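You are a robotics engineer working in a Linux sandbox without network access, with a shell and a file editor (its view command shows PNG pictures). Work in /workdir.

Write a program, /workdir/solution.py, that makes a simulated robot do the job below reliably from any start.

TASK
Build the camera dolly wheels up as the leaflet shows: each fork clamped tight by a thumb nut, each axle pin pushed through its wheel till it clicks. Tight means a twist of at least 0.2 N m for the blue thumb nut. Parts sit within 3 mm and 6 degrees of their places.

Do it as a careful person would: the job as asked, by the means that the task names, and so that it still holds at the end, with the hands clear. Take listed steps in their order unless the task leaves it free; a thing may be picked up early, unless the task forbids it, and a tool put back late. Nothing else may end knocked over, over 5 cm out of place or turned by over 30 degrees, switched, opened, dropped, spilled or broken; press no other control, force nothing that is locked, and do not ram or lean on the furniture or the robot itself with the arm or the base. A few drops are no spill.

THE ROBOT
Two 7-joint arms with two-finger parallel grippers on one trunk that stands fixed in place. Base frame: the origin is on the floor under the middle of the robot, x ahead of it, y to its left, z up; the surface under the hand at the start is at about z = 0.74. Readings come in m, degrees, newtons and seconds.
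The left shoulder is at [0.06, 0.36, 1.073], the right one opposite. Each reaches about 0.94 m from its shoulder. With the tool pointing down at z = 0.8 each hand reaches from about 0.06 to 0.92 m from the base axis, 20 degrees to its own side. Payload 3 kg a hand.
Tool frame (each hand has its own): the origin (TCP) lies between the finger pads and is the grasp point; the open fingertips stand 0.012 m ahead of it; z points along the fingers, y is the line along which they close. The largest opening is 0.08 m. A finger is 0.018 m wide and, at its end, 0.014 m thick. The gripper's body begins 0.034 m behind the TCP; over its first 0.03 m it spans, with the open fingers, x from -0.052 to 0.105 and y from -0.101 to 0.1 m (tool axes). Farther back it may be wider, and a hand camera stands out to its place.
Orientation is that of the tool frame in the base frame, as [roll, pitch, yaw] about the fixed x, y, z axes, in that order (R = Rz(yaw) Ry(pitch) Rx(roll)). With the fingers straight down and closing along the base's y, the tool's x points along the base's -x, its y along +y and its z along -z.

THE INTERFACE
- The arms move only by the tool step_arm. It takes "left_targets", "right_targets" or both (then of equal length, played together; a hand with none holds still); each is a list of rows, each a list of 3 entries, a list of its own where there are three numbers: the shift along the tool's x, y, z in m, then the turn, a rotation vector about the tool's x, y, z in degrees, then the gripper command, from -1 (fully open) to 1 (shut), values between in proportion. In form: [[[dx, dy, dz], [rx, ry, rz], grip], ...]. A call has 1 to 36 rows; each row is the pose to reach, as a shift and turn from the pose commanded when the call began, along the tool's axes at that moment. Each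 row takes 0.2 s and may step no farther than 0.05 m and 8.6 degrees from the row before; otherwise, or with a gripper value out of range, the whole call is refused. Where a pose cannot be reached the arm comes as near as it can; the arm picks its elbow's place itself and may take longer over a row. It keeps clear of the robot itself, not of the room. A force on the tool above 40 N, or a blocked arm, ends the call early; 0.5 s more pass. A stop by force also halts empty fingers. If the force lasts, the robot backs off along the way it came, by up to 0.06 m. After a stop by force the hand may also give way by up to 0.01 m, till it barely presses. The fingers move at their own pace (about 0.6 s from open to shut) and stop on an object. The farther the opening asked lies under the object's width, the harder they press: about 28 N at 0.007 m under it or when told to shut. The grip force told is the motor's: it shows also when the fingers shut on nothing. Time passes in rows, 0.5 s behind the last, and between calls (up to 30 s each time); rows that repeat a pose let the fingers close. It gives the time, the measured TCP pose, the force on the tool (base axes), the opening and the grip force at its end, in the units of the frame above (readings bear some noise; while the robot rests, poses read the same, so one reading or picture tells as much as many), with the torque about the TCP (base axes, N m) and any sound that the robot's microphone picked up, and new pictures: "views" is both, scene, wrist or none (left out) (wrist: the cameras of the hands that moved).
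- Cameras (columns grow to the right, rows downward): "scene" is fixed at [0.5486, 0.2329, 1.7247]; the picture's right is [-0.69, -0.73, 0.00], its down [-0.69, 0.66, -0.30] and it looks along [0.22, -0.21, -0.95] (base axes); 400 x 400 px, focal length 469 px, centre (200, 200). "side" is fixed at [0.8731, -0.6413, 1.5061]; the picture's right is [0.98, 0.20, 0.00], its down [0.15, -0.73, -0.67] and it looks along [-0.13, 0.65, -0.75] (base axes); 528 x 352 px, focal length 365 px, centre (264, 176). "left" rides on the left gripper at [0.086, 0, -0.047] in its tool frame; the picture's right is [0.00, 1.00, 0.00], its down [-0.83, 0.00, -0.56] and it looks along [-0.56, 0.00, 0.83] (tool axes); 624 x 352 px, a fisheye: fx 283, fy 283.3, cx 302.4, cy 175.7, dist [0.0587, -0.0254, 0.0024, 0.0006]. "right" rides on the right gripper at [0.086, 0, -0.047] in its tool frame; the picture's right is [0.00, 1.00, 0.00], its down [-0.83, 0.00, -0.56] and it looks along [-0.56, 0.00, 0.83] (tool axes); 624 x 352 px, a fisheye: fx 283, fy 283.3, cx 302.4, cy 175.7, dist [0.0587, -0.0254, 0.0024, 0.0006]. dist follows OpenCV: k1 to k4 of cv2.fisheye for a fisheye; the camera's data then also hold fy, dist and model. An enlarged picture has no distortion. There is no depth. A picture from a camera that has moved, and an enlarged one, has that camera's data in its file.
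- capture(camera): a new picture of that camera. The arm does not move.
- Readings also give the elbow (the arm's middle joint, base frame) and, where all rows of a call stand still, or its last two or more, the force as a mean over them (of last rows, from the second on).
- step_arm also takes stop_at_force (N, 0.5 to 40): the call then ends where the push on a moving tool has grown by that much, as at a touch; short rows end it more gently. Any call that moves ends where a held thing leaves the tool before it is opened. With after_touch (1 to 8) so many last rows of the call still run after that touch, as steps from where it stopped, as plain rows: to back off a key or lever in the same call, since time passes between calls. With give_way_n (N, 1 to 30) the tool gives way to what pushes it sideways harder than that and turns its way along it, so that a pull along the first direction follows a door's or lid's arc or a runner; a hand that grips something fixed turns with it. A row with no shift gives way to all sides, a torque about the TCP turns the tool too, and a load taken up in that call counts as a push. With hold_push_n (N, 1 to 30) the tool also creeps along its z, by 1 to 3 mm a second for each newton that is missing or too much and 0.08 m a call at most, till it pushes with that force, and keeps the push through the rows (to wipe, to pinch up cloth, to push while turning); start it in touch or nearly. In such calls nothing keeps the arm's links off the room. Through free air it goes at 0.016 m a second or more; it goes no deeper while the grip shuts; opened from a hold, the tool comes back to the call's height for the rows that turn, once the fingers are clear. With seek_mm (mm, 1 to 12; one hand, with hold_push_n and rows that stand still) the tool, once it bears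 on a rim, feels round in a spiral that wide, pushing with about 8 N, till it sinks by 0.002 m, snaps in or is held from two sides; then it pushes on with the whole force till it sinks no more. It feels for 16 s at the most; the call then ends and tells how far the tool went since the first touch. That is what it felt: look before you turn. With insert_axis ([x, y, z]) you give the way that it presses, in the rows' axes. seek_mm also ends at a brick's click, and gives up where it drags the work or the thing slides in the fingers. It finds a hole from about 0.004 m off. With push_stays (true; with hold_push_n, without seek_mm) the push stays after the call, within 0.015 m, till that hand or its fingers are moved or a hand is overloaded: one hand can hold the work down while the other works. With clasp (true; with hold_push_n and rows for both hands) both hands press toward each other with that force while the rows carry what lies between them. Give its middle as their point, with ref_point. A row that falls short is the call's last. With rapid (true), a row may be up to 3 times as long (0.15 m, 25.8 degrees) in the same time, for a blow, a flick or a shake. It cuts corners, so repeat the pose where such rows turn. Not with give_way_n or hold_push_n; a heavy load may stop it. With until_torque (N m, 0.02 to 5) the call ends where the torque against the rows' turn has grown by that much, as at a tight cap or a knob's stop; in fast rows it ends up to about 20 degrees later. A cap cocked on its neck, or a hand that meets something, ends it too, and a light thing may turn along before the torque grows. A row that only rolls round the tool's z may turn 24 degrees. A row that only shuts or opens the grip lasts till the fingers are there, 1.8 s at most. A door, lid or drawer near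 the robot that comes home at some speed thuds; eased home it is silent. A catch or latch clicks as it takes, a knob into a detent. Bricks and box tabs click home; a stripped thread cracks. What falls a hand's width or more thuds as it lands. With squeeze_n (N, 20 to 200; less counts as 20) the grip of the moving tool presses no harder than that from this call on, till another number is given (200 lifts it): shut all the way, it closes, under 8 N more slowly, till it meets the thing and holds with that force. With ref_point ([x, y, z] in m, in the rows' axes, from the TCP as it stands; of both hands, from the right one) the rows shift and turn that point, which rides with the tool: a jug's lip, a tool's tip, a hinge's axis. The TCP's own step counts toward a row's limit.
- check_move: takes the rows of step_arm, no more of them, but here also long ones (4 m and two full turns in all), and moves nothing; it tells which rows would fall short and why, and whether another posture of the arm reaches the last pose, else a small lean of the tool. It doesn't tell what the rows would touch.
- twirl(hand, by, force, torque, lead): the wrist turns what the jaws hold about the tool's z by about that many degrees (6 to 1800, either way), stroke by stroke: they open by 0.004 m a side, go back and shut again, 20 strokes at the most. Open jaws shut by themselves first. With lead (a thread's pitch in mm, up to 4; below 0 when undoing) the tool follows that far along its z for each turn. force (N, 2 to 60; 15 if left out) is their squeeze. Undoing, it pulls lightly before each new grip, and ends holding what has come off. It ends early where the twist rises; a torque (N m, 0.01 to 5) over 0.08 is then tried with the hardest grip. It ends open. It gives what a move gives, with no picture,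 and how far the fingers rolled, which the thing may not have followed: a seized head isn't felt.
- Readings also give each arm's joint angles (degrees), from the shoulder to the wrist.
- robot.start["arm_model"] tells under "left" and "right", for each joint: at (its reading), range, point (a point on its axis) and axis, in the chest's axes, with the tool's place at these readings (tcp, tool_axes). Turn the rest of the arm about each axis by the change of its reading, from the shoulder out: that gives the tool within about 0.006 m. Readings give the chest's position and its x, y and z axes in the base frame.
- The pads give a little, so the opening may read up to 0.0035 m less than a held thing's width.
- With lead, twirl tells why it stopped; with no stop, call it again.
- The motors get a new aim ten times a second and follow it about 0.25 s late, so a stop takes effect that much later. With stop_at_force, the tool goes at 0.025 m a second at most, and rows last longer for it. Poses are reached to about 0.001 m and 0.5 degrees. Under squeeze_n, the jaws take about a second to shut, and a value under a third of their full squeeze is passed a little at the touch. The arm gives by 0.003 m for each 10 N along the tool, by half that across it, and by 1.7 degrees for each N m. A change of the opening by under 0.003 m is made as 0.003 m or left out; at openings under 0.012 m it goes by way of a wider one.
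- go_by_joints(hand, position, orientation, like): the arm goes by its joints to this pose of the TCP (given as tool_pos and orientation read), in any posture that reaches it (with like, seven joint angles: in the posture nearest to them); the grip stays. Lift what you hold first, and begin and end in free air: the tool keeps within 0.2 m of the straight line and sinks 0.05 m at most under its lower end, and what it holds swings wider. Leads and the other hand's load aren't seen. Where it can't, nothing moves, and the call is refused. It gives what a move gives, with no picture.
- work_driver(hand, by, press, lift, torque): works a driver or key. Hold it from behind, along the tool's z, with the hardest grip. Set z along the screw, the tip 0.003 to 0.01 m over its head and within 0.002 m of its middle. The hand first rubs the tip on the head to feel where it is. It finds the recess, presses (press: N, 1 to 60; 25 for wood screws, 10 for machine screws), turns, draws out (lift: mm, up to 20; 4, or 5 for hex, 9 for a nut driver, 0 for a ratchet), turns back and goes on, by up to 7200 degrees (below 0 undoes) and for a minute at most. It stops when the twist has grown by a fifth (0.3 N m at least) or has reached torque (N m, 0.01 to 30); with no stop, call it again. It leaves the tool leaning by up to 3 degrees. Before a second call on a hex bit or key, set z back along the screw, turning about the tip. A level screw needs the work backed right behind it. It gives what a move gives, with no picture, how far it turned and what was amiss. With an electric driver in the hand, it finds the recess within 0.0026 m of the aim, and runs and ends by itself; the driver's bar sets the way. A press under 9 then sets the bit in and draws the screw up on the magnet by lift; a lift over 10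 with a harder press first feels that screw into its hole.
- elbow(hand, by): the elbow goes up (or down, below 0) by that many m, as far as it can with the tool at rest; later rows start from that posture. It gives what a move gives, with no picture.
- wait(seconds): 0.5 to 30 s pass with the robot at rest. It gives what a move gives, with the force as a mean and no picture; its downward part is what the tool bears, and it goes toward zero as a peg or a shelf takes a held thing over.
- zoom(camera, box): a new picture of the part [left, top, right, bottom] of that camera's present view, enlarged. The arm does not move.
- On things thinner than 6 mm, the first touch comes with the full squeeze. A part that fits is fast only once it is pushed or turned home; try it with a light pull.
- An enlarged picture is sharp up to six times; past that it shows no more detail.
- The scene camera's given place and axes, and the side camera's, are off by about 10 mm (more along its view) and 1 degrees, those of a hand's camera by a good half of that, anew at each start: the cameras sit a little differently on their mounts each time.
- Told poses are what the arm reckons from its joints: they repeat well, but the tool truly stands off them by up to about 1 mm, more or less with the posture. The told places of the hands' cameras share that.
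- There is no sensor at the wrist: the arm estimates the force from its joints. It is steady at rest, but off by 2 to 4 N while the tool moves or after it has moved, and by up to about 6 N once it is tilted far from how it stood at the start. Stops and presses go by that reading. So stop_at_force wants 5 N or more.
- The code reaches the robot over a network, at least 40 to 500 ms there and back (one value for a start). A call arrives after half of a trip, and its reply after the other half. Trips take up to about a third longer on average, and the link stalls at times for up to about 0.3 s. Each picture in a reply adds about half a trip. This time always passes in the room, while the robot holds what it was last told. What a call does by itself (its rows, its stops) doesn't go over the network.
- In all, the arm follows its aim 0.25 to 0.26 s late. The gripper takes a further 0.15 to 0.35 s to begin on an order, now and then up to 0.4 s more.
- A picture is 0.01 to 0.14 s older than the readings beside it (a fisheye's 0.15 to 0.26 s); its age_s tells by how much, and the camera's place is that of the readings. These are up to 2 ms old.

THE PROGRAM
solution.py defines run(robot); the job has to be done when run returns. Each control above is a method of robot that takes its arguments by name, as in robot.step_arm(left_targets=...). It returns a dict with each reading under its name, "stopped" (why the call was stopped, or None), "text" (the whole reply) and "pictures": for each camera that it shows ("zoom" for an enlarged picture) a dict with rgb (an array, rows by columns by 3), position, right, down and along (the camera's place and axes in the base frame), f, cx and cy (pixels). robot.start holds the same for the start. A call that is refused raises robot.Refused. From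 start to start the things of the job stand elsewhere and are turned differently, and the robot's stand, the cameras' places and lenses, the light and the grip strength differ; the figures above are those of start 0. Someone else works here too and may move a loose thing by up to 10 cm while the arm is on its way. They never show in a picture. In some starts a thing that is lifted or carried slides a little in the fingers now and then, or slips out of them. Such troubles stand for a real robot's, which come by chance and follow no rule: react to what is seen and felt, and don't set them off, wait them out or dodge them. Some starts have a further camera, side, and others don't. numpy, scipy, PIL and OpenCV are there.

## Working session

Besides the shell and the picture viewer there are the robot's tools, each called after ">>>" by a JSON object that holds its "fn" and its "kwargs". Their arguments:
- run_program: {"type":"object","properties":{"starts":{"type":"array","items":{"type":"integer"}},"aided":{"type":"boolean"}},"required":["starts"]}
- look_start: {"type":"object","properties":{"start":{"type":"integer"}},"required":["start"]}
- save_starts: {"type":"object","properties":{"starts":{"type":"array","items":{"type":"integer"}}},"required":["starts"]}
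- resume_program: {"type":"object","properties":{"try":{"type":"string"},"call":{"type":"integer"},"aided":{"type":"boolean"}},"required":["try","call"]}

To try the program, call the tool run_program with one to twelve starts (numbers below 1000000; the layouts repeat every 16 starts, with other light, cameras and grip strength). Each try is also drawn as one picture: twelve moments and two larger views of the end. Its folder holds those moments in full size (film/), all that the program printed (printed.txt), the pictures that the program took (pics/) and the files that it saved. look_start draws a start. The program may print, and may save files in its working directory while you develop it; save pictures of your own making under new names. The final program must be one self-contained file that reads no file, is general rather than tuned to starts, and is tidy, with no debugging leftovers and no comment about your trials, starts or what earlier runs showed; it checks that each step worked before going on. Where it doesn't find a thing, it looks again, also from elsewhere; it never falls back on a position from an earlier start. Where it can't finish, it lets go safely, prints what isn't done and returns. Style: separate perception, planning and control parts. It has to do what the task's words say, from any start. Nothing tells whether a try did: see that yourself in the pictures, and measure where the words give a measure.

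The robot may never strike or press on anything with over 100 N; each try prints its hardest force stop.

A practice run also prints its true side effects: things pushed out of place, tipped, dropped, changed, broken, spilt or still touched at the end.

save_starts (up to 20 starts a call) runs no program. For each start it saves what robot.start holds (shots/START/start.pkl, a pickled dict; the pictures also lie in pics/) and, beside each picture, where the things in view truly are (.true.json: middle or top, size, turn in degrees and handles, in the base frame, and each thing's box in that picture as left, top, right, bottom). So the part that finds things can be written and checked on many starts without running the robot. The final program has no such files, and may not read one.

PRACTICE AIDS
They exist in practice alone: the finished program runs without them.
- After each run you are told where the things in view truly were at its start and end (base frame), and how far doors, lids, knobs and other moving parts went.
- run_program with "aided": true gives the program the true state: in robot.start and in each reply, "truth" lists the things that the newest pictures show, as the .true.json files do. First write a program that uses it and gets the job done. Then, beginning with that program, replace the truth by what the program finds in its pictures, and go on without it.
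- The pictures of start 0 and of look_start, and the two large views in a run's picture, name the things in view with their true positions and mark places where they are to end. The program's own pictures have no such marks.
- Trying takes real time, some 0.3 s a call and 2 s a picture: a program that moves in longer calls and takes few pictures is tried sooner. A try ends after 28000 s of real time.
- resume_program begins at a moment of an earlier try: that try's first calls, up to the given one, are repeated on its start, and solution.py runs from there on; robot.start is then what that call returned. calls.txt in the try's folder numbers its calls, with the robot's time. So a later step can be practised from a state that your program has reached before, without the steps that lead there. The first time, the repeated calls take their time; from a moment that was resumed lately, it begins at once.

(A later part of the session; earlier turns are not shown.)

```bash
cd /workdir && ls && wc -l src/*.py && cat src/00_head.py src/10_shapes.py
```

```text
__pycache__
build.sh
dev
lay.py
lg.sh
m1.png
m2.png
mont.py
o1.txt
o2.txt
pics
runs
shots
solution.py
src
src_v1
start0
  105 src/00_head.py
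  234 src/10_shapes.py
  195 src/20_vision.py
  183 src/25_find.py
  155 src/30_planning.py
  183 src/32_grasps.py
   73 src/35_drag.py
  141 src/40_control.py
  203 src/50_lookout.py
  348 src/60_job.py
 1820 total
"""Builds the camera dolly wheels up: forks, thumb nuts, wheels, axle pins, in the leaflet's order.

Lengths are in mm and angles in degrees; a pose is a 4 x 4 matrix in the robot's base frame.
The parts of this file: geometry, part shapes, perception, planning, control and the job itself.
"""
import copy
import itertools
from collections import deque, namedtuple
from contextlib import contextmanager
from functools import partial

import cv2
import numpy as np
from scipy.optimize import least_squares
from scipy.spatial.transform import Rotation

# ----------------------------------------------------------------------------------------------
# Geometry
# ----------------------------------------------------------------------------------------------

X, Y, Z = np.eye(3)


def pose(place=(0, 0, 0), yaw=0.0, rotation=None):
    result = np.eye(4)
    c, s = np.cos(np.radians(yaw)), np.sin(np.radians(yaw))
    result[:3, :3] = [[c, -s, 0], [s, c, 0], [0, 0, 1]] if rotation is None else rotation
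    result[:3, 3] = place
    return result


def turn(vector):
    """The pose that turns by a rotation vector."""
    return pose(rotation=cv2.Rodrigues(np.radians(np.asarray(vector, float)))[0])


def inverse(frame):
    return pose(-frame[:3, :3].T @ frame[:3, 3], rotation=frame[:3, :3].T)


def apply(frame, points):
    return np.asarray(points, float) @ frame[:3, :3].T + frame[:3, 3]


def shifted(frame, shift):
    """The pose moved along the base's axes."""
    return pose(shift) @ frame


def nudged(frame, step):
    """The pose moved by three shifts and three turns along its own axes."""
    return frame @ pose(step[:3]) @ turn(step[3:])


def difference(start, end):
    """The step that nudges one pose into the other."""
    between = inverse(start) @ end
    return np.r_[between[:3, 3], Rotation.from_matrix(between[:3, :3]).as_rotvec(degrees=True)]


def within(first, second, distance, angle):
    step = difference(first, second)
    return np.linalg.norm(step[:3]) < distance and np.linalg.norm(step[3:]) < angle


def bearing(vector):
    return np.degrees(np.arctan2(vector[1], vector[0]))


def yaw_of(frame):
    return bearing(frame[:3, 0])


def wrapped(angle):
    return (angle + 180.0) % 360.0 - 180.0


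def unit(vectors):
    return vectors / (np.linalg.norm(vectors, axis=-1, keepdims=True) + 1e-12)


def best_of(scored, default=None):
    """The entry whose first item is the highest."""
    return max(scored, key=lambda entry: entry[0], default=default)


def cheapest(costed):
    """The entry whose first item is the lowest, if there is any."""
    return min(costed, key=lambda entry: entry[0], default=None)


def tool_pose(place, heading, lean=0.0):
    """Fingers down, the hand's camera looking along the heading; lean tips the fingers that way."""
    return pose(place, heading) @ turn((0, -lean, 0)) @ pose(rotation=np.diag([-1.0, 1.0, -1.0]))


def heading_of(tool):
    return bearing(tool[:3, 1]) - 90.0


def lean_of(tool):
    """The angle between the fingers and straight down."""
    return np.degrees(np.arccos(np.clip(-tool[2, 2], -1, 1)))


# ----------------------------------------------------------------------------------------------
# Part shapes
# ----------------------------------------------------------------------------------------------

TABLE_Z = 740.0
DECK_HALF = (124.9, 89.7)
DECK_TOP = 8.0
STUD_AT = (50.0, 60.0)
STUD_RADIUS = 4.0
STUD_HEIGHT = 13.0
THREAD_PITCH = 1.25
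DOWEL_X = 27.0
WALLS = (40.0, 45.0, 65.0, 70.0)
SLOT_X = 55.0
FORK_TOP = 40.5
AXLE_Z = 32.0
NUT_SEAT_Z = 5.1
WHEEL_RADIUS = 25.1
PIN_HEAD = 18.0
PIN_SHAFT = 36.0


class Shape:
    """A rigid part as a camera sees it: edges, the sides of turned bodies and the solids that hide them.

    A row of edges holds a point, its tangent, the normals of the two faces and whether the edge is sharp.
    A row of sides holds a point of the axis, the axis, the radius there and the slope of the profile.
    """

    def __init__(self, spacing):
        self.spacing = spacing
        self.edges = np.zeros((0, 13))
        self.sides = np.zeros((0, 9))
        self.boxes = []
        self.rods = []
        self._sketches = {}

    @property
    def points(self):
        return self.edges[:, :3]

    def _add(self, points, tangents, face_a, face_b, sharp):
        columns = np.broadcast_arrays(points, tangents, face_a, face_b)
        flags = np.full((len(points), 1), float(sharp))
        self.edges = np.vstack([self.edges, np.hstack([*columns, flags])])

    def _shares(self, length):
        count = max(1, int(round(length / self.spacing)))
        return (np.arange(count)[:, None] + 0.5) / count

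    def edge(self, start, end, face_a, face_b):
        """A straight edge between two faces, given by their normals."""
        start, span = np.array(start, float), np.subtract(end, start)
        points = start + span * self._shares(np.linalg.norm(span))
        self._add(points, unit(span), face_a, face_b, True)

    def turned(self, origin, axis, profile, count, sharp=(), sides=True):
        """A body of revolution with a profile of (height, radius), its inside on the axis's side.

        The rings listed as sharp are edges wherever they show; the others only on the skyline.
        """
        origin, profile = np.array(origin, float), np.array(profile, float)
        first = unit(np.cross(axis, Y))
        angles = 2 * np.pi * (np.arange(count)[:, None] + 0.5) / count
        radial = np.cos(angles) * first + np.sin(angles) * np.cross(axis, first)
        slopes = unit(np.diff(profile, axis=0))
        faces = [along * radial - outward * axis for along, outward in slopes]
        for k in range(1, len(profile) - 1):
            points = origin + profile[k, 0] * axis + profile[k, 1] * radial
            self._add(points, np.cross(axis, radial), faces[k - 1], faces[k], k in sharp)
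        for low, high, slope in zip(profile[:-1], profile[1:], slopes):
            if sides and high[0] - low[0] > 1.5:
                for height, radius in low + (high - low) * self._shares(1.5 * np.linalg.norm(high - low)):
                    self.sides = np.vstack([self.sides, np.r_[origin + height * axis, axis, radius, slope]])

    def ring(self, centre, axis, radius, count):
        """A circle on a flat face."""
        self.turned(centre, axis, [(0, radius + 1), (0, radius), (0, 0)], count, sharp=(1,))

    def around(self, point, radius):
        """What lies of this shape within a radius of a point."""
        piece = copy.copy(self)
        piece.edges, piece.sides = (rows[np.linalg.norm(rows[:, :3] - point, axis=1) < radius]
                                    for rows in (self.edges, self.sides))
        piece._sketches = {}
        return piece

    def outline(self, eye):
        """Points and tangents of the edges that show from a place in the part's own frame."""
        sight = unit(eye - self.points)
        facing = np.stack([(sight * self.edges[:, k:k + 3]).sum(1) for k in (6, 9)])
        shows = (facing.max(0) > 0.05) & ((self.edges[:, 12] > 0) | (facing.min(0) < 0.05))
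        points, tangents = [self.points[shows]], [self.edges[shows, 3:6]]
        centre, axis = self.sides[:, :3], self.sides[:, 3:6]
        radius, along, outward = self.sides[:, 6:].T
        height = ((eye - centre) * axis).sum(1)
        across = eye - centre - height[:, None] * axis
        cosine = (radius + height * outward / along) / (np.linalg.norm(across, axis=1) + 1e-9)
        grazed = np.abs(cosine) < 0.95
        sine = np.sqrt(1 - np.clip(cosine, -1, 1) ** 2)
        for sign in (-1, 1):
            radial = cosine[:, None] * unit(across) + sign * sine[:, None] * np.cross(axis, unit(across))
            points.append((centre + radius[:, None] * radial)[grazed])
            tangents.append((along[:, None] * axis + outward[:, None] * radial)[grazed])
        points, tangents = np.vstack(points), np.vstack(tangents)
        free = ~self.hides(points, eye, -0.6)
        return points[free], tangents[free]

    def sketch(self, eye):
        """A thinned outline from about that place, kept for the next time."""
        pitch = 2.0 ** np.round(np.log2(np.linalg.norm(eye) / 7))
        key = tuple(np.round(eye / pitch) * pitch)
        if key not in self._sketches:
            points, tangents = self.outline(np.array(key))
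            stride = 1 + len(points) // 120
            self._sketches[key] = points[::stride].copy(), tangents[::stride].copy()
        return self._sketches[key]

    def hides(self, points, eye, margin):
        """Which points lie behind the part's solids, these grown by the margin."""
        hidden = np.zeros(len(points), bool)
        rays = eye - points + 1e-9
        for low, high in self.boxes:
            enter, leave = (np.subtract(low, margin) - points) / rays, (np.add(high, margin) - points) / rays
            near, far = np.minimum(enter, leave).max(1), np.maximum(enter, leave).min(1)
            hidden |= (far > np.maximum(near, 0)) & (near < 1)
        for origin, axis, low, high, radius in self.rods:
            height, rise = (points - origin) @ axis, rays @ axis + 1e-9
            enter, leave = (low - margin - height) / rise, (high + margin - height) / rise
            near, far = np.maximum(np.minimum(enter, leave), 0), np.minimum(np.maximum(enter, leave), 1)
            offset, drift = points - origin - np.outer(height, axis), rays - np.outer(rise, axis)
            closest = np.clip(-(offset * drift).sum(1) / (drift * drift).sum(1), near, far)
            hidden |= (far > near) & (np.linalg.norm(offset + closest[:, None] * drift, axis=1) < radius + margin)
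        return hidden


def deck_shape():
    """Origin under the middle, x along the long side."""
    shape, (long, short) = Shape(6.0), DECK_HALF
    for sign, (z, face) in itertools.product((-1, 1), ((DECK_TOP - 0.7, Z), (0.3, -Z))):
        shape.edge((13 - long, sign * short, z), (long - 13, sign * short, z), face, sign * Y)
        shape.edge((sign * long, 13 - short, z), (sign * long, short - 13, z), face, sign * X)
    for radius in (8.4, 4.35):
        shape.ring((0, 0, DECK_TOP + 0.3), Z, radius, 20)
    shape.spacing = 2.5
    stud = [(0, 0), (0, STUD_RADIUS), (STUD_HEIGHT - 1, STUD_RADIUS), (STUD_HEIGHT, STUD_RADIUS - 1), (STUD_HEIGHT, 0)]
    dowel = [(0, 0), (0, 3), (2.7, 3), (4, 1.85), (4, 0)]
    for end, side in itertools.product((-1, 1), repeat=2):
        foot = np.array([end * STUD_AT[0], side * STUD_AT[1], DECK_TOP])
        shape.turned(foot, Z, stud, 14, sharp=(3,))
        shape.rods.append((foot, Z, 0, STUD_HEIGHT - 0.5, STUD_RADIUS))
        shape.turned(foot + end * DOWEL_X * X, Z, dowel, 10, sharp=(2, 3), sides=False)
    return shape


def fork_shape():
    """Origin under the stud's hole, x toward the walls."""
    shape, tail, plate_half, wall_half = Shape(3.0), -14.0, 19.0, 18.0
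    for z, hole_z, end, face in ((4.0, 3.4, WALLS[0], Z), (0.25, 0.25, WALLS[-1], -Z)):
        shape.edge((tail, -plate_half, z), (tail, plate_half, z), face, -X)
        for sign in (-1, 1):
            shape.edge((tail, sign * plate_half, z), (end, sign * plate_half, z), face, sign * Y)
        shape.ring((0, 0, hole_z), face, 4.15, 14)
        shape.ring((DOWEL_X, 0, hole_z), face, 3.2, 12)
    shape.edge((WALLS[-1], -plate_half, 0.25), (WALLS[-1], plate_half, 0.25), -Z, X)
    shape.boxes.append(((tail, -plate_half, 0), (WALLS[-1], plate_half, 3.4)))
    for x, face in zip(WALLS, (-X, X, -X, X)):
        shape.edge((x, -wall_half, FORK_TOP), (x, wall_half, FORK_TOP), Z, face)
        shape.ring((x, 0, AXLE_Z), face, 4.5, 12)
        for sign in (-1, 1):
            shape.edge((x, sign * wall_half, 15), (x, sign * wall_half, FORK_TOP), sign * Y, face)
    for inner, outer in (WALLS[:2], WALLS[2:]):
        shape.boxes.append(((inner, -wall_half, 0), (outer, wall_half, FORK_TOP)))
        for sign in (-1, 1):
            shape.edge((inner, sign * wall_half, FORK_TOP), (outer, sign * wall_half, FORK_TOP), Z, sign * Y)
    shape.boxes.append(((WALLS[1], -wall_half, 0), (WALLS[2], wall_half, 8)))
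    return shape


def nut_shape():
    """Origin under the middle of its boss, z up."""
    shape = Shape(3.0)
    shape.turned((0, 0, 0), Z, [(0, 0), (0, 8.4), (5, 8.4)], 24, sharp=(1,))
    shape.turned((0, 0, 0), Z, [(5, 0), (5, 12.7), (16, 12.7), (16, 0)], 32, sharp=(1, 2))
    for z, face in ((0, -Z), (16, Z)):
        shape.ring((0, 0, z), face, 4.2, 24)
    shape.rods += [(np.zeros(3), Z, 5, 16, 12.7), (np.zeros(3), Z, 0, 5, 8.4)]
    return shape


def wheel_shape():
    """Origin in the middle, x along the axle."""
    shape, flank = Shape(3.0), [(7.0, 24.55), (9.0, 22.4), (9.0, 0.0)]
    shape.turned((0, 0, 0), X, [(-x, radius) for x, radius in flank[::-1]] + [(0, WHEEL_RADIUS)] + flank, 48)
    for sign, (x, radius, count) in itertools.product((-1, 1), ((8.5, 16.0, 24), (9.0, 9.5, 16), (9.0, 5.0, 12))):
        shape.ring((sign * x, 0, 0), sign * X, radius, count)
    shape.rods.append((np.zeros(3), X, -8.3, 8.3, 23.3))
    return shape


def pin_shape():
    """Origin where the shaft leaves the head, x toward the head."""
    shape = Shape(2.5)
    head = [(0, 0), (0, 6.8), (1.1, 7.9), (PIN_HEAD - 1.1, 7.9), (PIN_HEAD, 6.8), (PIN_HEAD, 0)]
    shape.turned((0, 0, 0), X, head, 24, sharp=(1,))
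    shape.turned((0, 0, 0), X, [(-PIN_SHAFT, 0), (-PIN_SHAFT, 1), (5.5 - PIN_SHAFT, 3), (0, 3)], 8)
    shape.rods.append((np.zeros(3), X, 0, PIN_HEAD, 7.9))
    return shape


def gripper_shape(opening):
    """The fingers and the gripper's body, in the tool frame."""
    shape = Shape(1.0)
    sections = ((0, 14.5, -6, 12), (3, 21, -14, -6), (5, 27, -34, -14))
    for sign, (near, far, top, bottom) in itertools.product((-1, 1), sections):
        low, high = sorted(sign * (opening / 2 + y) for y in (near, far))
        shape.boxes.append(((-9, low, top), (9, high, bottom)))
    shape.boxes.append(((-22, -100, -90), (22, 100, -34)))
    return shape


SHAPES = {"deck": deck_shape(), "fork": fork_shape(), "nut": nut_shape(), "wheel": wheel_shape(), "pin": pin_shape()}
MIDDLES = {"deck": (0, 0, 8), "fork": (28, 0, 15), "nut": (0, 0, 10), "wheel": (0, 0, 0), "pin": (-9, 0, 0)}
RADII = {"deck": 150.0, "fork": 48.0, "nut": 15.0, "wheel": 27.0, "pin": 28.0}


def middle(kind, frame):
    return apply(frame, MIDDLES[kind])


def lowest(kind, frame):
    return apply(frame, SHAPES[kind].points)[:, 2].min()
```

```bash
cd /workdir && cat src/40_control.py src/50_lookout.py
```

```text
# ----------------------------------------------------------------------------------------------
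# Control
# ----------------------------------------------------------------------------------------------

CLEAR_Z = 811.0
FULL_OPENING = 80.0
TOUCH_N = 8.0
BRISK_ROLL = 25.7

Load = namedtuple("Load", "kind grip width")


class Mishap(Exception):
    """A step went wrong in a way that a fresh look and another go may mend."""


class Arm:
    """One arm with its gripper and its camera."""

    def __init__(self, robot, side):
        self.robot, self.side = robot, side
        self.reach = Reach(1 if side == "left" else -1)
        self.lens = robot.start["pictures"][side]
        self.mount = NOMINAL_MOUNT
        self.grip = -1.0
        self.load = None
        self._read(robot.start)
        self.came_from = self.tool

    def _read(self, reply):
        rotation = Rotation.from_euler("xyz", reply[self.side + "_orientation"], degrees=True).as_matrix()
        self.tool = pose(1000 * np.array(reply[self.side + "_tool_pos"]), rotation=rotation)
        self.width = 1000 * reply[self.side + "_width"]
        self.squeeze = reply[self.side + "_grasp_force"]
        self.wrist = reply[self.side + "_joint angles"][6]
        self.stopped, self.text = reply.get("stopped"), reply.get("text", "")

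    def _call(self, control, **arguments):
        try:
            return getattr(self.robot, control)(**arguments)
        except self.robot.Refused as refusal:
            raise Mishap(f"the robot refused a call: {refusal}") from refusal

    def play(self, steps, **options):
        """Runs one call of steps, each from the pose commanded now; true if nothing stopped it."""
        rows = [[np.divide(step[:3], 1000).tolist(), np.array(step[3:], float).tolist(), self.grip] for step in steps]
        self.came_from = self.tool
        self._read(self._call("step_arm", **{self.side + "_targets": rows}, views="none", **options))
        if self.load and self.width < 4:
            kind, self.load = self.load.kind, None
            raise Mishap(f"a {kind} slipped from the fingers")
        return not self.stopped

    def follow(self, poses, **options):
        """Runs through poses and comes to rest at the last; true if nothing stopped it."""
        poses, start = list(poses) + [poses[-1]], self.tool
        for first in range(0, len(poses), 20):
            batch = poses[first:first + 20]
            if not self.play([difference(start, frame) for frame in batch], **options):
                return False
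            if not within(self.tool, batch[-1], 10.0, 7.0):
                raise Mishap(f"the {self.side} arm fell short of its aim")
            start = batch[-1]
        return True

    def move(self, *targets, stride=35.0):
        """Straight lines through free air."""
        if not self.follow(self.reach.path([self.tool, *targets], min(stride, 25.0) if self.load else stride)):
            raise Mishap(f"the {self.side} arm was stopped: {self.stopped}")

    def hang(self, tool):
        """How far the fingers, or what they hold, reach below the tool's point."""
        bottom = lowest(self.load.kind, tool @ inverse(self.load.grip)) if self.load else np.inf
        return max(20.0, tool[2, 3] - bottom)

    def travel(self, target, height=CLEAR_Z):
        """Up till everything passes over a height, across, and down to the target."""
        ends = [] if within(self.tool, target, 15.0, 20.0) else [self.tool, target]
        self.move(*[shifted(end, max(0.0, height + self.hang(end) - end[2, 3]) * Z) for end in ends], target)

    def feel(self, target, force=TOUCH_N):
        """Slowly along a line till the target or a touch; how far short of the target it ended."""
        self.follow(self.reach.path([self.tool, target], 4.0), stop_at_force=force)
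        return np.linalg.norm(target[:3, 3] - self.tool[:3, 3])

    def seek(self):
        """Feels round for a hole with what the fingers hold."""
        self.play([np.zeros(6)] * 2, hold_push_n=TOUCH_N, seek_mm=3)

    def lift(self, height):
        self.move(shifted(self.tool, height * Z), stride=15.0)

    def preshape(self, opening):
        """Sets the opening that the jaws take during the next move."""
        self.grip = float(np.clip(1 - 2 * opening / FULL_OPENING, -1, 1))

    def jaws(self, opening):
        self.preshape(opening)
        self.play([np.zeros(6)] * 2)

    def let_go(self):
        """Opens just enough and draws the fingers back."""
        self.load = None
        self.jaws(max(self.width + 10, 20))
        self.move(self.tool @ pose(-40 * Z), stride=15.0)

    def roll_left(self, way):
        """How far the wrist can still roll, clockwise (1) or back (-1)."""
        return ROLL_SPAN + way * self.reach.sign * (self.wrist - ROLL_MIDDLE)

    def spin(self, way):
        """Rolls the hand briskly about its fingers as far as it goes, clockwise (1) or back (-1), along a thread."""
        step = way * BRISK_ROLL * np.array([0, 0, THREAD_PITCH / 360, 0, 0, 1])
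        count = int(self.roll_left(way) // BRISK_ROLL)
        if count > 0 and not self.play([step * (k + 1) for k in range(count)], rapid=True):
            raise Mishap(f"the {self.side} arm was stopped: {self.stopped}")

    def tighten(self, torque):
        """Turns what is between the jaws a little; whether the twist rose to the torque."""
        self._read(self._call("twirl", hand=self.side, by=60, force=60, torque=torque))
        self.preshape(self.width)
        return "rose to the torque" in self.text

    def park(self):
        self.travel(tool_pose((520, 400 * self.reach.sign, 960), 0), height=880)

    def aimed(self, point, distance, heading, lean):
        """The tool pose from which the camera looks straight at a point; headings count toward the other arm."""
        tool = tool_pose((0, 0, 0), -self.reach.sign * heading, lean)
        return shifted(tool, point - apply(tool @ self.mount, distance * Z))

    def look(self, point, radius):
        """An enlarged view of what lies within a radius of a point."""
        local = apply(inverse(self.tool @ self.mount), point)
        size = np.array(self.lens["rgb"].shape[1::-1])
        half = int(np.clip(self.lens["f"] * np.arctan2(radius, np.linalg.norm(local)), 50, size[1] // 2 - 1))
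        centre = np.clip(lens_project(self.lens, local).astype(int), half, size - half)
        reply = self._call("zoom", camera=self.side, box=np.r_[centre - half, centre + half].tolist())
        return View(reply["pictures"]["zoom"], self.tool, self.mount, self.width)


# ----------------------------------------------------------------------------------------------
# The job: looking
# ----------------------------------------------------------------------------------------------

# A view is given by the hand's heading and lean, and maybe by the camera's distance.
VIEW_ANGLES = ((0, -10), (65, -5), (-30, 0), (135, -8), (25, 12))
CALIBRATION_VIEWS = ((0, 0, 150), (90, -25, 240), (180, 0, 150), (100, 10, 170), (20, -25, 200))
OVERVIEWS = ((745, 0, 0, -14), (700, 50, 60, -8), (790, -40, -35, -5))
STATIONS = {"left": (270.0, 20.0), "right": (-330.0, -80.0)}
SWEEP = [np.array([x, y, TABLE_Z]) for x in (650, 830) for y in range(-420, 421, 140)]
FOUND = 0.5

# The axis along which each kind of part goes to its seat, and how far from it the part may still be.
WAYS = {"nut": (Z, 9), "wheel": (Z, 4), "pin": (X, 28)}


class Lookout:
    """Takes the hands' cameras about and keeps the bench up to date with what they show."""

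    def __init__(self, arms, bench):
        self.arms, self.bench = arms, bench
        self.active = arms[0]
        self.angles = deque(VIEW_ANGLES)

    def use(self, arm):
        """Clears the table for one arm."""
        if arm is not self.active:
            self.active.park()
        self.active = arm
        return arm

    def look_down(self, point, distance, radius):
        """A view of a spot, each time from another side, by the hand in use if that one gets there."""
        others = [arm for arm in self.arms if arm is not self.active and not self.active.load]
        self.angles.rotate(-1)
        for arm, angles in itertools.product([self.active] + others, self.angles):
            tool = arm.aimed(point, distance, *angles)
            if arm.reach.allows(tool) and arm.reach.sign * tool[1, 3] > -190:
                if not arm.load:
                    arm.preshape(FULL_OPENING)
                self.use(arm).travel(tool)
                return arm.look(point, radius)
        return None

    def overview(self, arm, variant):
        """Wide views of an arm's half of the table, from the outside inward."""
        x, aside, heading, lean = OVERVIEWS[variant % len(OVERVIEWS)]
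        views = []
        for y in STATIONS[arm.side]:
            point = np.array([x, y + aside * arm.reach.sign, TABLE_Z])
            self.use(arm).travel(arm.aimed(point, 340, heading, lean))
            views.append(arm.look(point, 200))
        return views

    def calibrate(self, arm, fork):
        """Finds how the hand's camera is mounted, from a fork seen from several sides."""
        sightings, misfit = [], 0.0
        for heading, lean, distance in CALIBRATION_VIEWS:
            point = middle("fork", fork)
            tool = arm.aimed(point, distance, heading, lean)
            if misfit <= 0.6 and arm.reach.allows(tool):
                arm.travel(tool)
                view = arm.look(point, 65)
                score, seen = relocate(view, SHAPES["fork"], fork, point, FREE, slack=18)
                if score >= FOUND:
                    sightings.append((view, seen))
                    arm.mount, fork, misfit = solve_mount(sightings)
        if len(sightings) < 4 or misfit > 0.6:
            arm.mount = NOMINAL_MOUNT
        return arm.mount is not NOMINAL_MOUNT

    def calibrated_overview(self, arm):
        for variant in range(5):
            views = self.overview(arm, variant)
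            found = (detect(view, "fork", LEVEL, 3) for view in views[::-1])
            forks = next(filter(None, ([fork for score, fork in each if score >= FOUND] for each in found)), [])
            if forks and self.calibrate(arm, forks[variant // 2 % len(forks)]):
                for view in views:
                    view.remount(arm.mount)
                return views
        raise Mishap(f"the {arm.side} camera could not be calibrated")

    def survey(self):
        """Calibrates both cameras and finds the deck and the loose parts."""
        for arm in self.arms[::-1]:
            arm.park()
        views = [view for arm in self.arms for view in self.calibrated_overview(arm)]
        if not any(self.note_deck(view, FOUND) for view in views[::-2]):
            self.find_deck()
        for kind in STEPS:
            found = [entry for view in views for entry in detect(view, kind) if entry[0] >= SEEN]
            for _, part in leaders(found, len(self.bench.sites), partial(overlap, kind)):
                self.bench.note(kind, at_rest(kind, part))

    def note_deck(self, view, least):
        score, deck = best_of(detect(view, "deck", count=2), (0, None))
        if score >= least:
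            before = 90 if self.bench.deck is None else yaw_of(self.bench.deck)
            self.bench.deck = at_rest("deck", deck) @ pose(yaw=180 * (abs(wrapped(yaw_of(deck) - before)) > 90))
        return score >= least

    def find_deck(self):
        point = np.array([770.0, -30.0, TABLE_Z]) if self.bench.deck is None else self.bench.deck[:3, 3]
        for distance in (320, 340, 380, 400, 420):
            view = self.look_down(point, distance, 220)
            if view and self.note_deck(view, GLIMPSED):
                return
        raise Mishap("the deck was not found")

    def search(self, kind, spots):
        """Looks for a missing part near these spots, then all over the table; whether it was found."""
        bench = self.bench
        for spot in spots + sorted(SWEEP, key=lambda place: np.linalg.norm(place - spots[0])):
            point = np.r_[np.clip(spot[:2], (610, -440), (880, 440)), TABLE_Z + 15]
            view = self.look_down(point, 230, 135)
            found = detect_stray(view, kind, bench.things(), point) if view else []
            score, part = best_of([(score - 0.06 * bench.letdowns(kind, part), part) for score, part in found
                                   if not bench.knows(kind, part)], (0, None))
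            if score >= FOUND:
                site = bench.site_holding(kind, part)
                if site:
                    site.begun = True
                else:
                    bench.note(kind, part)
                return True
        return False

    def refind(self, arm, kind, part):
        """The pose of a loose part from close by."""
        bench, shape, point = self.bench, SHAPES[kind], middle(kind, part)
        bench.forget(kind, part, gone=True)
        view = arm.look(point, RADII[kind] + 20).behind(bench.things())
        score, seen = relocate(view, shape, part, point) if is_at_rest(kind, part) else (0, None)
        if score < PLAIN:
            free_score, free = relocate(view, shape, part, point, FREE)
            score, seen = (free_score, free) if free_score > score + 0.1 else (score, seen)
        if score < SEEN or not shows_colour(view, kind, seen):
            bench.vanished.append((kind, part))
            raise Mishap(f"a {kind} is no longer where it was")
        bench.note(kind, seen)
        return seen

    def locate_site(self, view, site):
        """Renews the deck's pose from a close view of one of its sites; whether the view shows that."""
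        bench, seat = self.bench, self.bench.seat(site)
        view = view.behind([(kind, frame) for kind, frame in bench.mounted() if not np.allclose(frame, seat)])
        if site.parts:
            score, fork = relocate(view, SHAPES["fork"], seat, seat[:3, 3])
            deck, least = fork @ inverse(site.offset), SEEN
        else:
            (score, deck), least = relocate(view, site.landmarks, bench.deck, seat[:3, 3]), GLIMPSED
        if score >= least:
            stud = np.r_[apply(deck, site.offset[:3, 3])[:2], TABLE_Z + DECK_TOP]
            bench.deck = pose(stud, yaw_of(deck)) @ pose(-site.offset[:3, 3])
        return score >= least

    def locate_load_and_site(self, arm, site):
        """Renews the grip on the held part and the pose of the site below; whether that was seen."""
        kind, part = arm.load.kind, arm.tool @ inverse(arm.load.grip)
        view = arm.look((apply(self.bench.seat(site), (30, 0, 10)) + middle(kind, part)) / 2, 78)
        score, part = held_pose(view, kind, part)
        if score < GLIMPSED or abs(arm.width - arm.load.width) > 3:
            raise Mishap(f"the {kind} does not sit in the fingers")
        arm.load = arm.load._replace(grip=inverse(part) @ arm.tool)
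        if not self.locate_site(view.behind([(kind, part)]), site):
            return False
        if kind == "pin" and not shows_colour(view, "wheel", self.bench.seat(site, "wheel")):
            site.parts.pop()
            raise Mishap(f"the wheel is gone from the {site.name} site")
        return True

    def pin_has_entered(self, arm, site):
        """Whether the held pin is well inside its fork, and has not pushed that along instead."""
        bench, pin = self.bench, arm.tool @ inverse(arm.load.grip)
        wheel = bench.seat(site, "wheel")
        view = arm.look(wheel[:3, 3], 60).behind([("pin", pin), ("wheel", wheel)])
        score, _ = along_its_way(view, "fork", bench.seat(site), -X, 2)
        return score >= GLIMPSED and difference(bench.seat(site, "pin"), pin)[0] < PIN_SHAFT - 10

    def inspect(self, arm, site, kind):
        """Looks down on a site for the part that was set on; the step by which it lies from its seat."""
        bench = self.bench
        tools = [(abs(heading), bench.seat(site) @ tool_pose((35, -15 * np.sign(heading), 95), heading))
                 for heading in (90, -90, 60, -60)]
        tools.sort(key=lambda entry: (-entry[0], abs(arm.reach.roll(entry[1]) - arm.reach.roll(arm.tool))))
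        sightings = []
        for tool in filter(arm.reach.allows, (tool for _, tool in tools)):
            arm.travel(tool)
            view, seat, score = arm.look(apply(bench.seat(site), (40, 0, 22)), 70), bench.seat(site, kind), 0
            if kind == "fork":
                score, fork = relocate(view.behind(bench.mounted()), SHAPES[kind], seat, seat[:3, 3], FREE)
                step = difference(seat, fork)
            elif self.locate_site(view.behind([(kind, seat)]), site):
                score, step = along_its_way(view.behind(bench.mounted()), kind, bench.seat(site, kind), *WAYS[kind])
            if score >= SEEN:
                sightings.append((score, step))
            if score >= PLAIN or len(sightings) == 2:
                break
        if not sightings:
            raise Mishap(f"no {kind} is seen at the {site.name} site")
        return best_of(sightings)[1]
```

```bash
cd /workdir && cat src/60_job.py
```

```text
# ----------------------------------------------------------------------------------------------
# The job: handling
# ----------------------------------------------------------------------------------------------

HOVER_CHANGES = ((0, 0, 0), (-6, 14, -8), (6, -14, -16), (0, 0, -25))
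NUT_GRIP_Z = 21.0
NUT_OPENING = WIDTHS["nut"] + 8
STROKE_ADVANCE = THREAD_PITCH * 11 * BRISK_ROLL / 360
TIGHT_NM = 0.22
FIRM_GRIP_N = 36.0


class Fitter:
    """Takes parts up and mounts them."""

    def __init__(self, lookout):
        self.lookout, self.bench = lookout, lookout.bench

    @contextmanager
    def trying(self, tool):
        """Remembers a pose of the hand if it leads to a mishap, so that another is chosen next."""
        try:
            yield
        except Mishap:
            self.bench.failed_poses.append(tool)
            raise

    def hover_over(self, arm, grasp):
        self.lookout.use(arm).preshape(grasp.width + GAPE)
        with self.trying(grasp.tool):
            arm.travel(grasp.tool @ pose(-LOOK_HEIGHT * Z))

    def grab(self, arm, tool, width, name):
        """Goes down round a thing and shuts the fingers on it."""
        arm.move(tool @ pose(-28 * Z))
        if arm.feel(tool) > 3 and arm.feel(tool) > 3:
            raise Mishap(f"the fingers met something on the way to a {name}")
        arm.jaws(0)
        if abs(arm.width - width) > 4:
            raise Mishap(f"the fingers missed a {name}")

    def take(self, arm, kind, part, choices):
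        """Takes a loose part up by the best of the grasps that a function lists for its pose."""
        grasp = cheapest(choices(part))
        for _ in range(3):
            self.hover_over(arm, grasp)
            part = self.lookout.refind(arm, kind, part)
            planned, grasp = grasp, cheapest(choices(part))
            if not grasp:
                raise Mishap(f"a {kind} cannot be grasped as it lies")
            if within(planned.tool, grasp.tool, 10.0, 20.0):
                break
        else:
            self.hover_over(arm, grasp)
        with self.trying(grasp.tool):
            self.grab(arm, grasp.tool, grasp.width, kind)
        self.bench.forget(kind, part)
        arm.load = Load(kind, grasp.grip @ pose(difference(grasp.tool, arm.tool)[:3] * (1, 0, 1)), grasp.width)
        arm.lift(32)

    def lay_down(self, arm):
        """Lays the held part on a free spot of the table."""
        bench, kind = self.bench, arm.load.kind
        users = [own_arm(bench.deck, site, self.lookout.arms) for site in bench.sites if kind not in site.parts]
        place = spare_place(bench, arm, users or [arm])
        if not place:
            raise Mishap(f"there is no room to lay a {kind} down")
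        with self.trying(place[1]):
            arm.travel(shifted(place[1], 25 * Z))
        arm.feel(shifted(place[1], -4 * Z))
        arm.let_go()

    def bring(self, arm, site):
        """Carries the held part near its site and looks at both; the tool's pose that would seat the part."""
        bench, kind = self.bench, arm.load.kind
        for attempt, change in enumerate(HOVER_CHANGES):
            placing = cheapest(placings(arm.reach, kind, bench.seat(site, kind), arm.load.grip))
            if not placing:
                raise Mishap(f"the {site.name} site is out of reach")
            spin = pose(yaw=placing[1])
            arm.travel(bench.seat(site, kind) @ spin @ arm.load.grip @ pose(np.add(HOVERS[kind], change)))
            if self.lookout.locate_load_and_site(arm, site):
                tool = bench.seat(site, kind) @ spin @ arm.load.grip
                if lean_of(tool) > 12:
                    raise Mishap(f"the {kind} has swung in the fingers")
                return tool
            if attempt % 2 == 0:
                self.lookout.find_deck()
        if site.parts == ["fork"]:
            site.parts.pop()
        raise Mishap(f"the {site.name} site was not seen")

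    def set_down(self, arm, site, rest, start, allowance, seek=False):
        """Lowers the held part from a height over where it is to rest till it bears there."""
        for _ in range(3):
            tool = shifted(self.bring(arm, site), rest * Z)
            arm.move(shifted(tool, (start + 6) * Z))
            arm.move(shifted(tool, start * Z))
            arm.feel(shifted(tool, -4 * Z))
            if seek and arm.tool[2, 3] - tool[2, 3] > allowance:
                arm.seek()
            if arm.tool[2, 3] - tool[2, 3] <= allowance:
                return
            arm.lift(tool[2, 3] + start + 6 - arm.tool[2, 3])
        raise Mishap(f"the {arm.load.kind} does not go into its seat at the {site.name} site")

    def place_fork(self, arm, site):
        self.set_down(arm, site, 0, STUD_HEIGHT + 2, 1.8, seek=True)

    def finish_fork(self, arm, site):
        step = np.abs(self.lookout.inspect(arm, site, "fork"))
        if step[2] > 2 or step[3:5].max() > 2.5 or step[:2].max() > 6 or step[5] > 6:
            raise Mishap(f"the fork is not seated at the {site.name} site")

    def place_nut(self, arm, site):
        """Sets the nut on its stud and starts it on the thread."""
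        self.set_down(arm, site, STUD_HEIGHT - NUT_SEAT_Z, 3, 1.8)
        stud, start = pose(self.bench.seat(site)[:3, 3]), shifted(arm.tool, -1.5 * Z)
        turns = [pose(-THREAD_PITCH * angle / 360 * Z, -angle) for angle in np.arange(0, max(arm.roll_left(1), 1), 7.5)]
        arm.follow([stud @ step @ inverse(stud) @ start for step in turns])

    def finish_nut(self, arm, site):
        """Runs the nut down till it sinks no farther, then tightens it."""
        before, tightened = np.inf, False
        for _ in range(6):
            height = self.lookout.inspect(arm, site, "nut")[2]
            seated = height < 0.8 or before - 0.4 < height < 2.0
            if seated and tightened:
                return
            self.grab_nut(arm, site)
            if seated:
                self.tighten_nut(arm, site)
            else:
                self.turn_nut(arm, height / STROKE_ADVANCE + 0.3)
            arm.lift(40)
            before, tightened = height, seated
        raise Mishap(f"the nut at the {site.name} site does not get down to its seat")

    def grab_nut(self, arm, site):
        """Takes hold of the nut on its stud, with the wrist wound back."""
        place = apply(self.bench.seat(site, "nut"), NUT_GRIP_Z * Z)
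        tool = tool_pose(place, arm.reach.middle_heading(pose(place)) + ROLL_SPAN - 5)
        arm.preshape(NUT_OPENING + 1)
        arm.travel(tool @ pose(-32 * Z))
        self.grab(arm, tool, WIDTHS["nut"], "nut")

    def turn_nut(self, arm, strokes):
        """Turns the nut between the fingers by at least so many strokes of the wrist, and leaves them open."""
        for _ in range(int(np.ceil(strokes))):
            arm.jaws(0)
            if abs(arm.width - WIDTHS["nut"]) > 4:
                raise Mishap("the fingers lost a nut")
            arm.spin(1)
            arm.jaws(NUT_OPENING)
            arm.spin(-1)

    def tighten_nut(self, arm, site):
        """The pads slip on a seated nut and each stroke takes it a little farther, so a weak grip needs more."""
        self.turn_nut(arm, 2 + max(0.0, FIRM_GRIP_N - arm.squeeze) / 3)
        for _ in range(4):
            if arm.tighten(TIGHT_NM):
                return
            arm.spin(-1)
            self.turn_nut(arm, 2)
        print(f"The nut at the {site.name} site is as tight as the pads get it; its twist could not be confirmed.")

    def place_wheel(self, arm, site):
        self.set_down(arm, site, 0, FORK_TOP + WHEEL_RADIUS - AXLE_Z + 2, 5)

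    def finish_wheel(self, arm, site):
        if np.abs(self.lookout.inspect(arm, site, "wheel")[:3]).max() > 3:
            raise Mishap(f"the wheel does not lie in its fork at the {site.name} site")

    def place_pin(self, arm, site):
        """Pushes the pin into fork and wheel from outside, as far as it slides freely."""
        for tries_left in (2, 1, 0):
            tool, outward = self.bring(arm, site), self.bench.seat(site)[:3, 0]
            start = shifted(tool, (PIN_SHAFT + 10) * outward)
            arm.move(shifted(start, 45 * Z), start)
            arm.move(shifted(tool, (PIN_SHAFT + 3) * outward))
            arm.feel(shifted(tool, (PIN_SHAFT - 22) * outward), 15)
            if not tries_left or self.lookout.pin_has_entered(arm, site):
                return
            arm.move(start, shifted(start, 45 * Z), stride=15.0)

    def finish_pin(self, arm, site):
        for _ in range(4):
            proud = self.lookout.inspect(arm, site, "pin")[0]
            if proud < 1.0:
                return
            self.squeeze_pin(arm, site, proud)
        raise Mishap(f"the pin at the {site.name} site does not click home")

    def squeeze_pin(self, arm, site, proud):
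        """Presses a pin home between one finger on its head and one behind the fork."""
        seat = self.bench.seat(site)
        heading = 90 * np.sign(wrapped(heading_of(arm.tool) - yaw_of(seat)))
        tool = seat @ tool_pose(((WALLS[0] + WALLS[-1] + PIN_HEAD + proud) / 2, 0, AXLE_Z + 16), heading)
        arm.jaws(FULL_OPENING)
        arm.move(shifted(tool, 25 * Z))
        if arm.feel(tool) > 3 and arm.feel(tool) > 3:
            raise Mishap("the fingers met something on the way to a pin")
        arm.preshape(0)
        arm.follow([shifted(arm.tool, -share * proud / 2 * seat[:3, 0]) for share in (0, 0, 0.3, 0.6, 1, 1, 1, 1)])
        arm.jaws(0)
        arm.let_go()

    def draw_deck(self, pull):
        """Pulls the deck over the table by one of its studs or forks."""
        bench, arm, site = self.bench, self.lookout.use(pull.arm), pull.site
        arm.preshape(pull.width + GAPE + 3)
        arm.travel(bench.seat(site) @ pull.grip @ pose(-LOOK_HEIGHT * Z))
        if not self.lookout.locate_site(arm.look(apply(bench.seat(site), (25, 0, 10)), 75), site):
            raise Mishap("the deck is no longer where it was")
        self.grab(arm, bench.seat(site) @ pull.grip, pull.width, "stud")
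        arm.move(shifted(arm.tool, pull.shift + 2 * unit(pull.shift)), stride=10.0)
        bench.deck = dragged(bench.deck, site, pull.shift)[-1]
        arm.let_go()
        self.lookout.find_deck()


# ----------------------------------------------------------------------------------------------
# The job: the leaflet's steps in order
# ----------------------------------------------------------------------------------------------

PATIENCE = 16


class Job:
    def __init__(self, robot):
        self.arms = [Arm(robot, side) for side in ("left", "right")]
        self.bench = Bench()
        self.lookout = Lookout(self.arms, self.bench)
        self.fitter = Fitter(self.lookout)
        self.spots = [np.array([750.0, 0.0, TABLE_Z])]

    def note_spots(self):
        """Notes where the hand in use has just been, as the likeliest places of a part that goes missing."""
        here, before = (tool[:3, 3] for tool in (self.lookout.active.tool, self.lookout.active.came_from))
        self.spots = [here + min(50, np.linalg.norm(before - here)) * unit(before - here), here, (here + before) / 2]

    def mount(self, arm, kind, part, site):
        def choices(frame):
            return grasps_for(self.bench, arm.reach, kind, site, mounting_grasps(self.bench, arm.reach, kind, frame))

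        self.fitter.take(arm, kind, part, choices)
        getattr(self.fitter, "place_" + kind)(arm, site)
        arm.let_go()
        self.finish(arm, kind, site)

    def finish(self, arm, kind, site):
        site.begun = False
        getattr(self.fitter, "finish_" + kind)(self.lookout.use(arm), site)
        site.parts.append(kind)

    def shift(self, kind, parts):
        """Lays one of these parts down again: upright, out of the way and within reach."""
        plan = next_shift(self.bench, self.arms, kind, parts)
        if not plan:
            raise Mishap(f"no {kind} can be grasped")
        _, arm, part = plan
        self.fitter.take(arm, kind, part, partial(any_grasps, self.bench, arm.reach, kind))
        self.fitter.lay_down(arm)
        self.note_spots()

    def make_way(self, kind):
        """Draws the deck nearer if no site that is due is within reach, else lays a part down better."""
        bench, arms = self.bench, self.arms
        if all(site_excess(bench.deck, site, own_arm(bench.deck, site, arms)) > -3 for site in bench.due(kind)):
            pull = next_pull(bench, arms, kind)
            if not pull:
                raise Mishap("the deck cannot be drawn within reach")
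            if pull.in_the_way:
                self.shift(pull.in_the_way[0][0], [pull.in_the_way[0][1]])
            else:
                self.fitter.draw_deck(pull)
        else:
            awkward = [part for part in bench.loose[kind]
                       if not any(mounting_grasps(bench, arm.reach, kind, part) for arm in arms)]
            self.shift(kind, awkward or bench.loose[kind])

    def advance(self):
        """Does the one thing that is next; false if a part is nowhere to be found."""
        bench = self.bench
        for kind in filter(bench.lacks, STEPS):
            return self.lookout.search(kind, self.spots) or self.lookout.search(kind, self.spots)
        kind = next(filter(bench.due, STEPS))
        begun = [site for site in bench.due(kind) if site.begun]
        move = None if begun else next_move(bench, self.arms, kind, self.lookout.active)
        if begun:
            self.finish(own_arm(bench.deck, begun[0], self.arms), kind, begun[0])
        elif move:
            self.mount(move[1], kind, *move[2:])
        else:
            self.make_way(kind)
        return True

    def free_hand(self):
        """Lays down or lets go what the hand in use holds, and raises it."""
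        arm = self.lookout.active
        if arm.load:
            arm.lift(max(0.0, CLEAR_Z + arm.hang(arm.tool) - arm.tool[2, 3]))
            self.fitter.lay_down(arm)
            self.note_spots()
        elif arm.squeeze > 5 and arm.width > 4:
            arm.let_go()
        elif arm.tool[2, 3] < CLEAR_Z + 20:
            arm.move(arm.tool @ pose(-30 * Z), stride=15.0)

    def build(self):
        """Works through the steps for as long as it gets on."""
        shaken, most, idle = False, 0, 0
        while any(map(self.bench.due, STEPS)) and idle < PATIENCE:
            try:
                if shaken:
                    self.free_hand()
                    self.lookout.find_deck()
                shaken = False
                if not self.advance():
                    return
            except Mishap as mishap:
                print(f"Looking again: {mishap}.")
                if not shaken:
                    self.note_spots()
                shaken = True
            count = len(self.bench.mounted())
            most, idle = max(most, count), 0 if count > most else idle + 1

    def withdraw(self):
        for action in (self.free_hand, self.lookout.active.park):
            try:
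                action()
            except Mishap as mishap:
                print(f"While withdrawing, {mishap}.")


def run(robot):
    job = Job(robot)
    try:
        job.lookout.survey()
        job.build()
    except Mishap as mishap:
        print(f"Giving up: {mishap}.")
    job.withdraw()
    for site in job.bench.sites:
        missing = [kind for kind in STEPS if kind not in site.parts]
        if missing:
            print(f"Not done at the {site.name} site: {', '.join(missing)}.")
```

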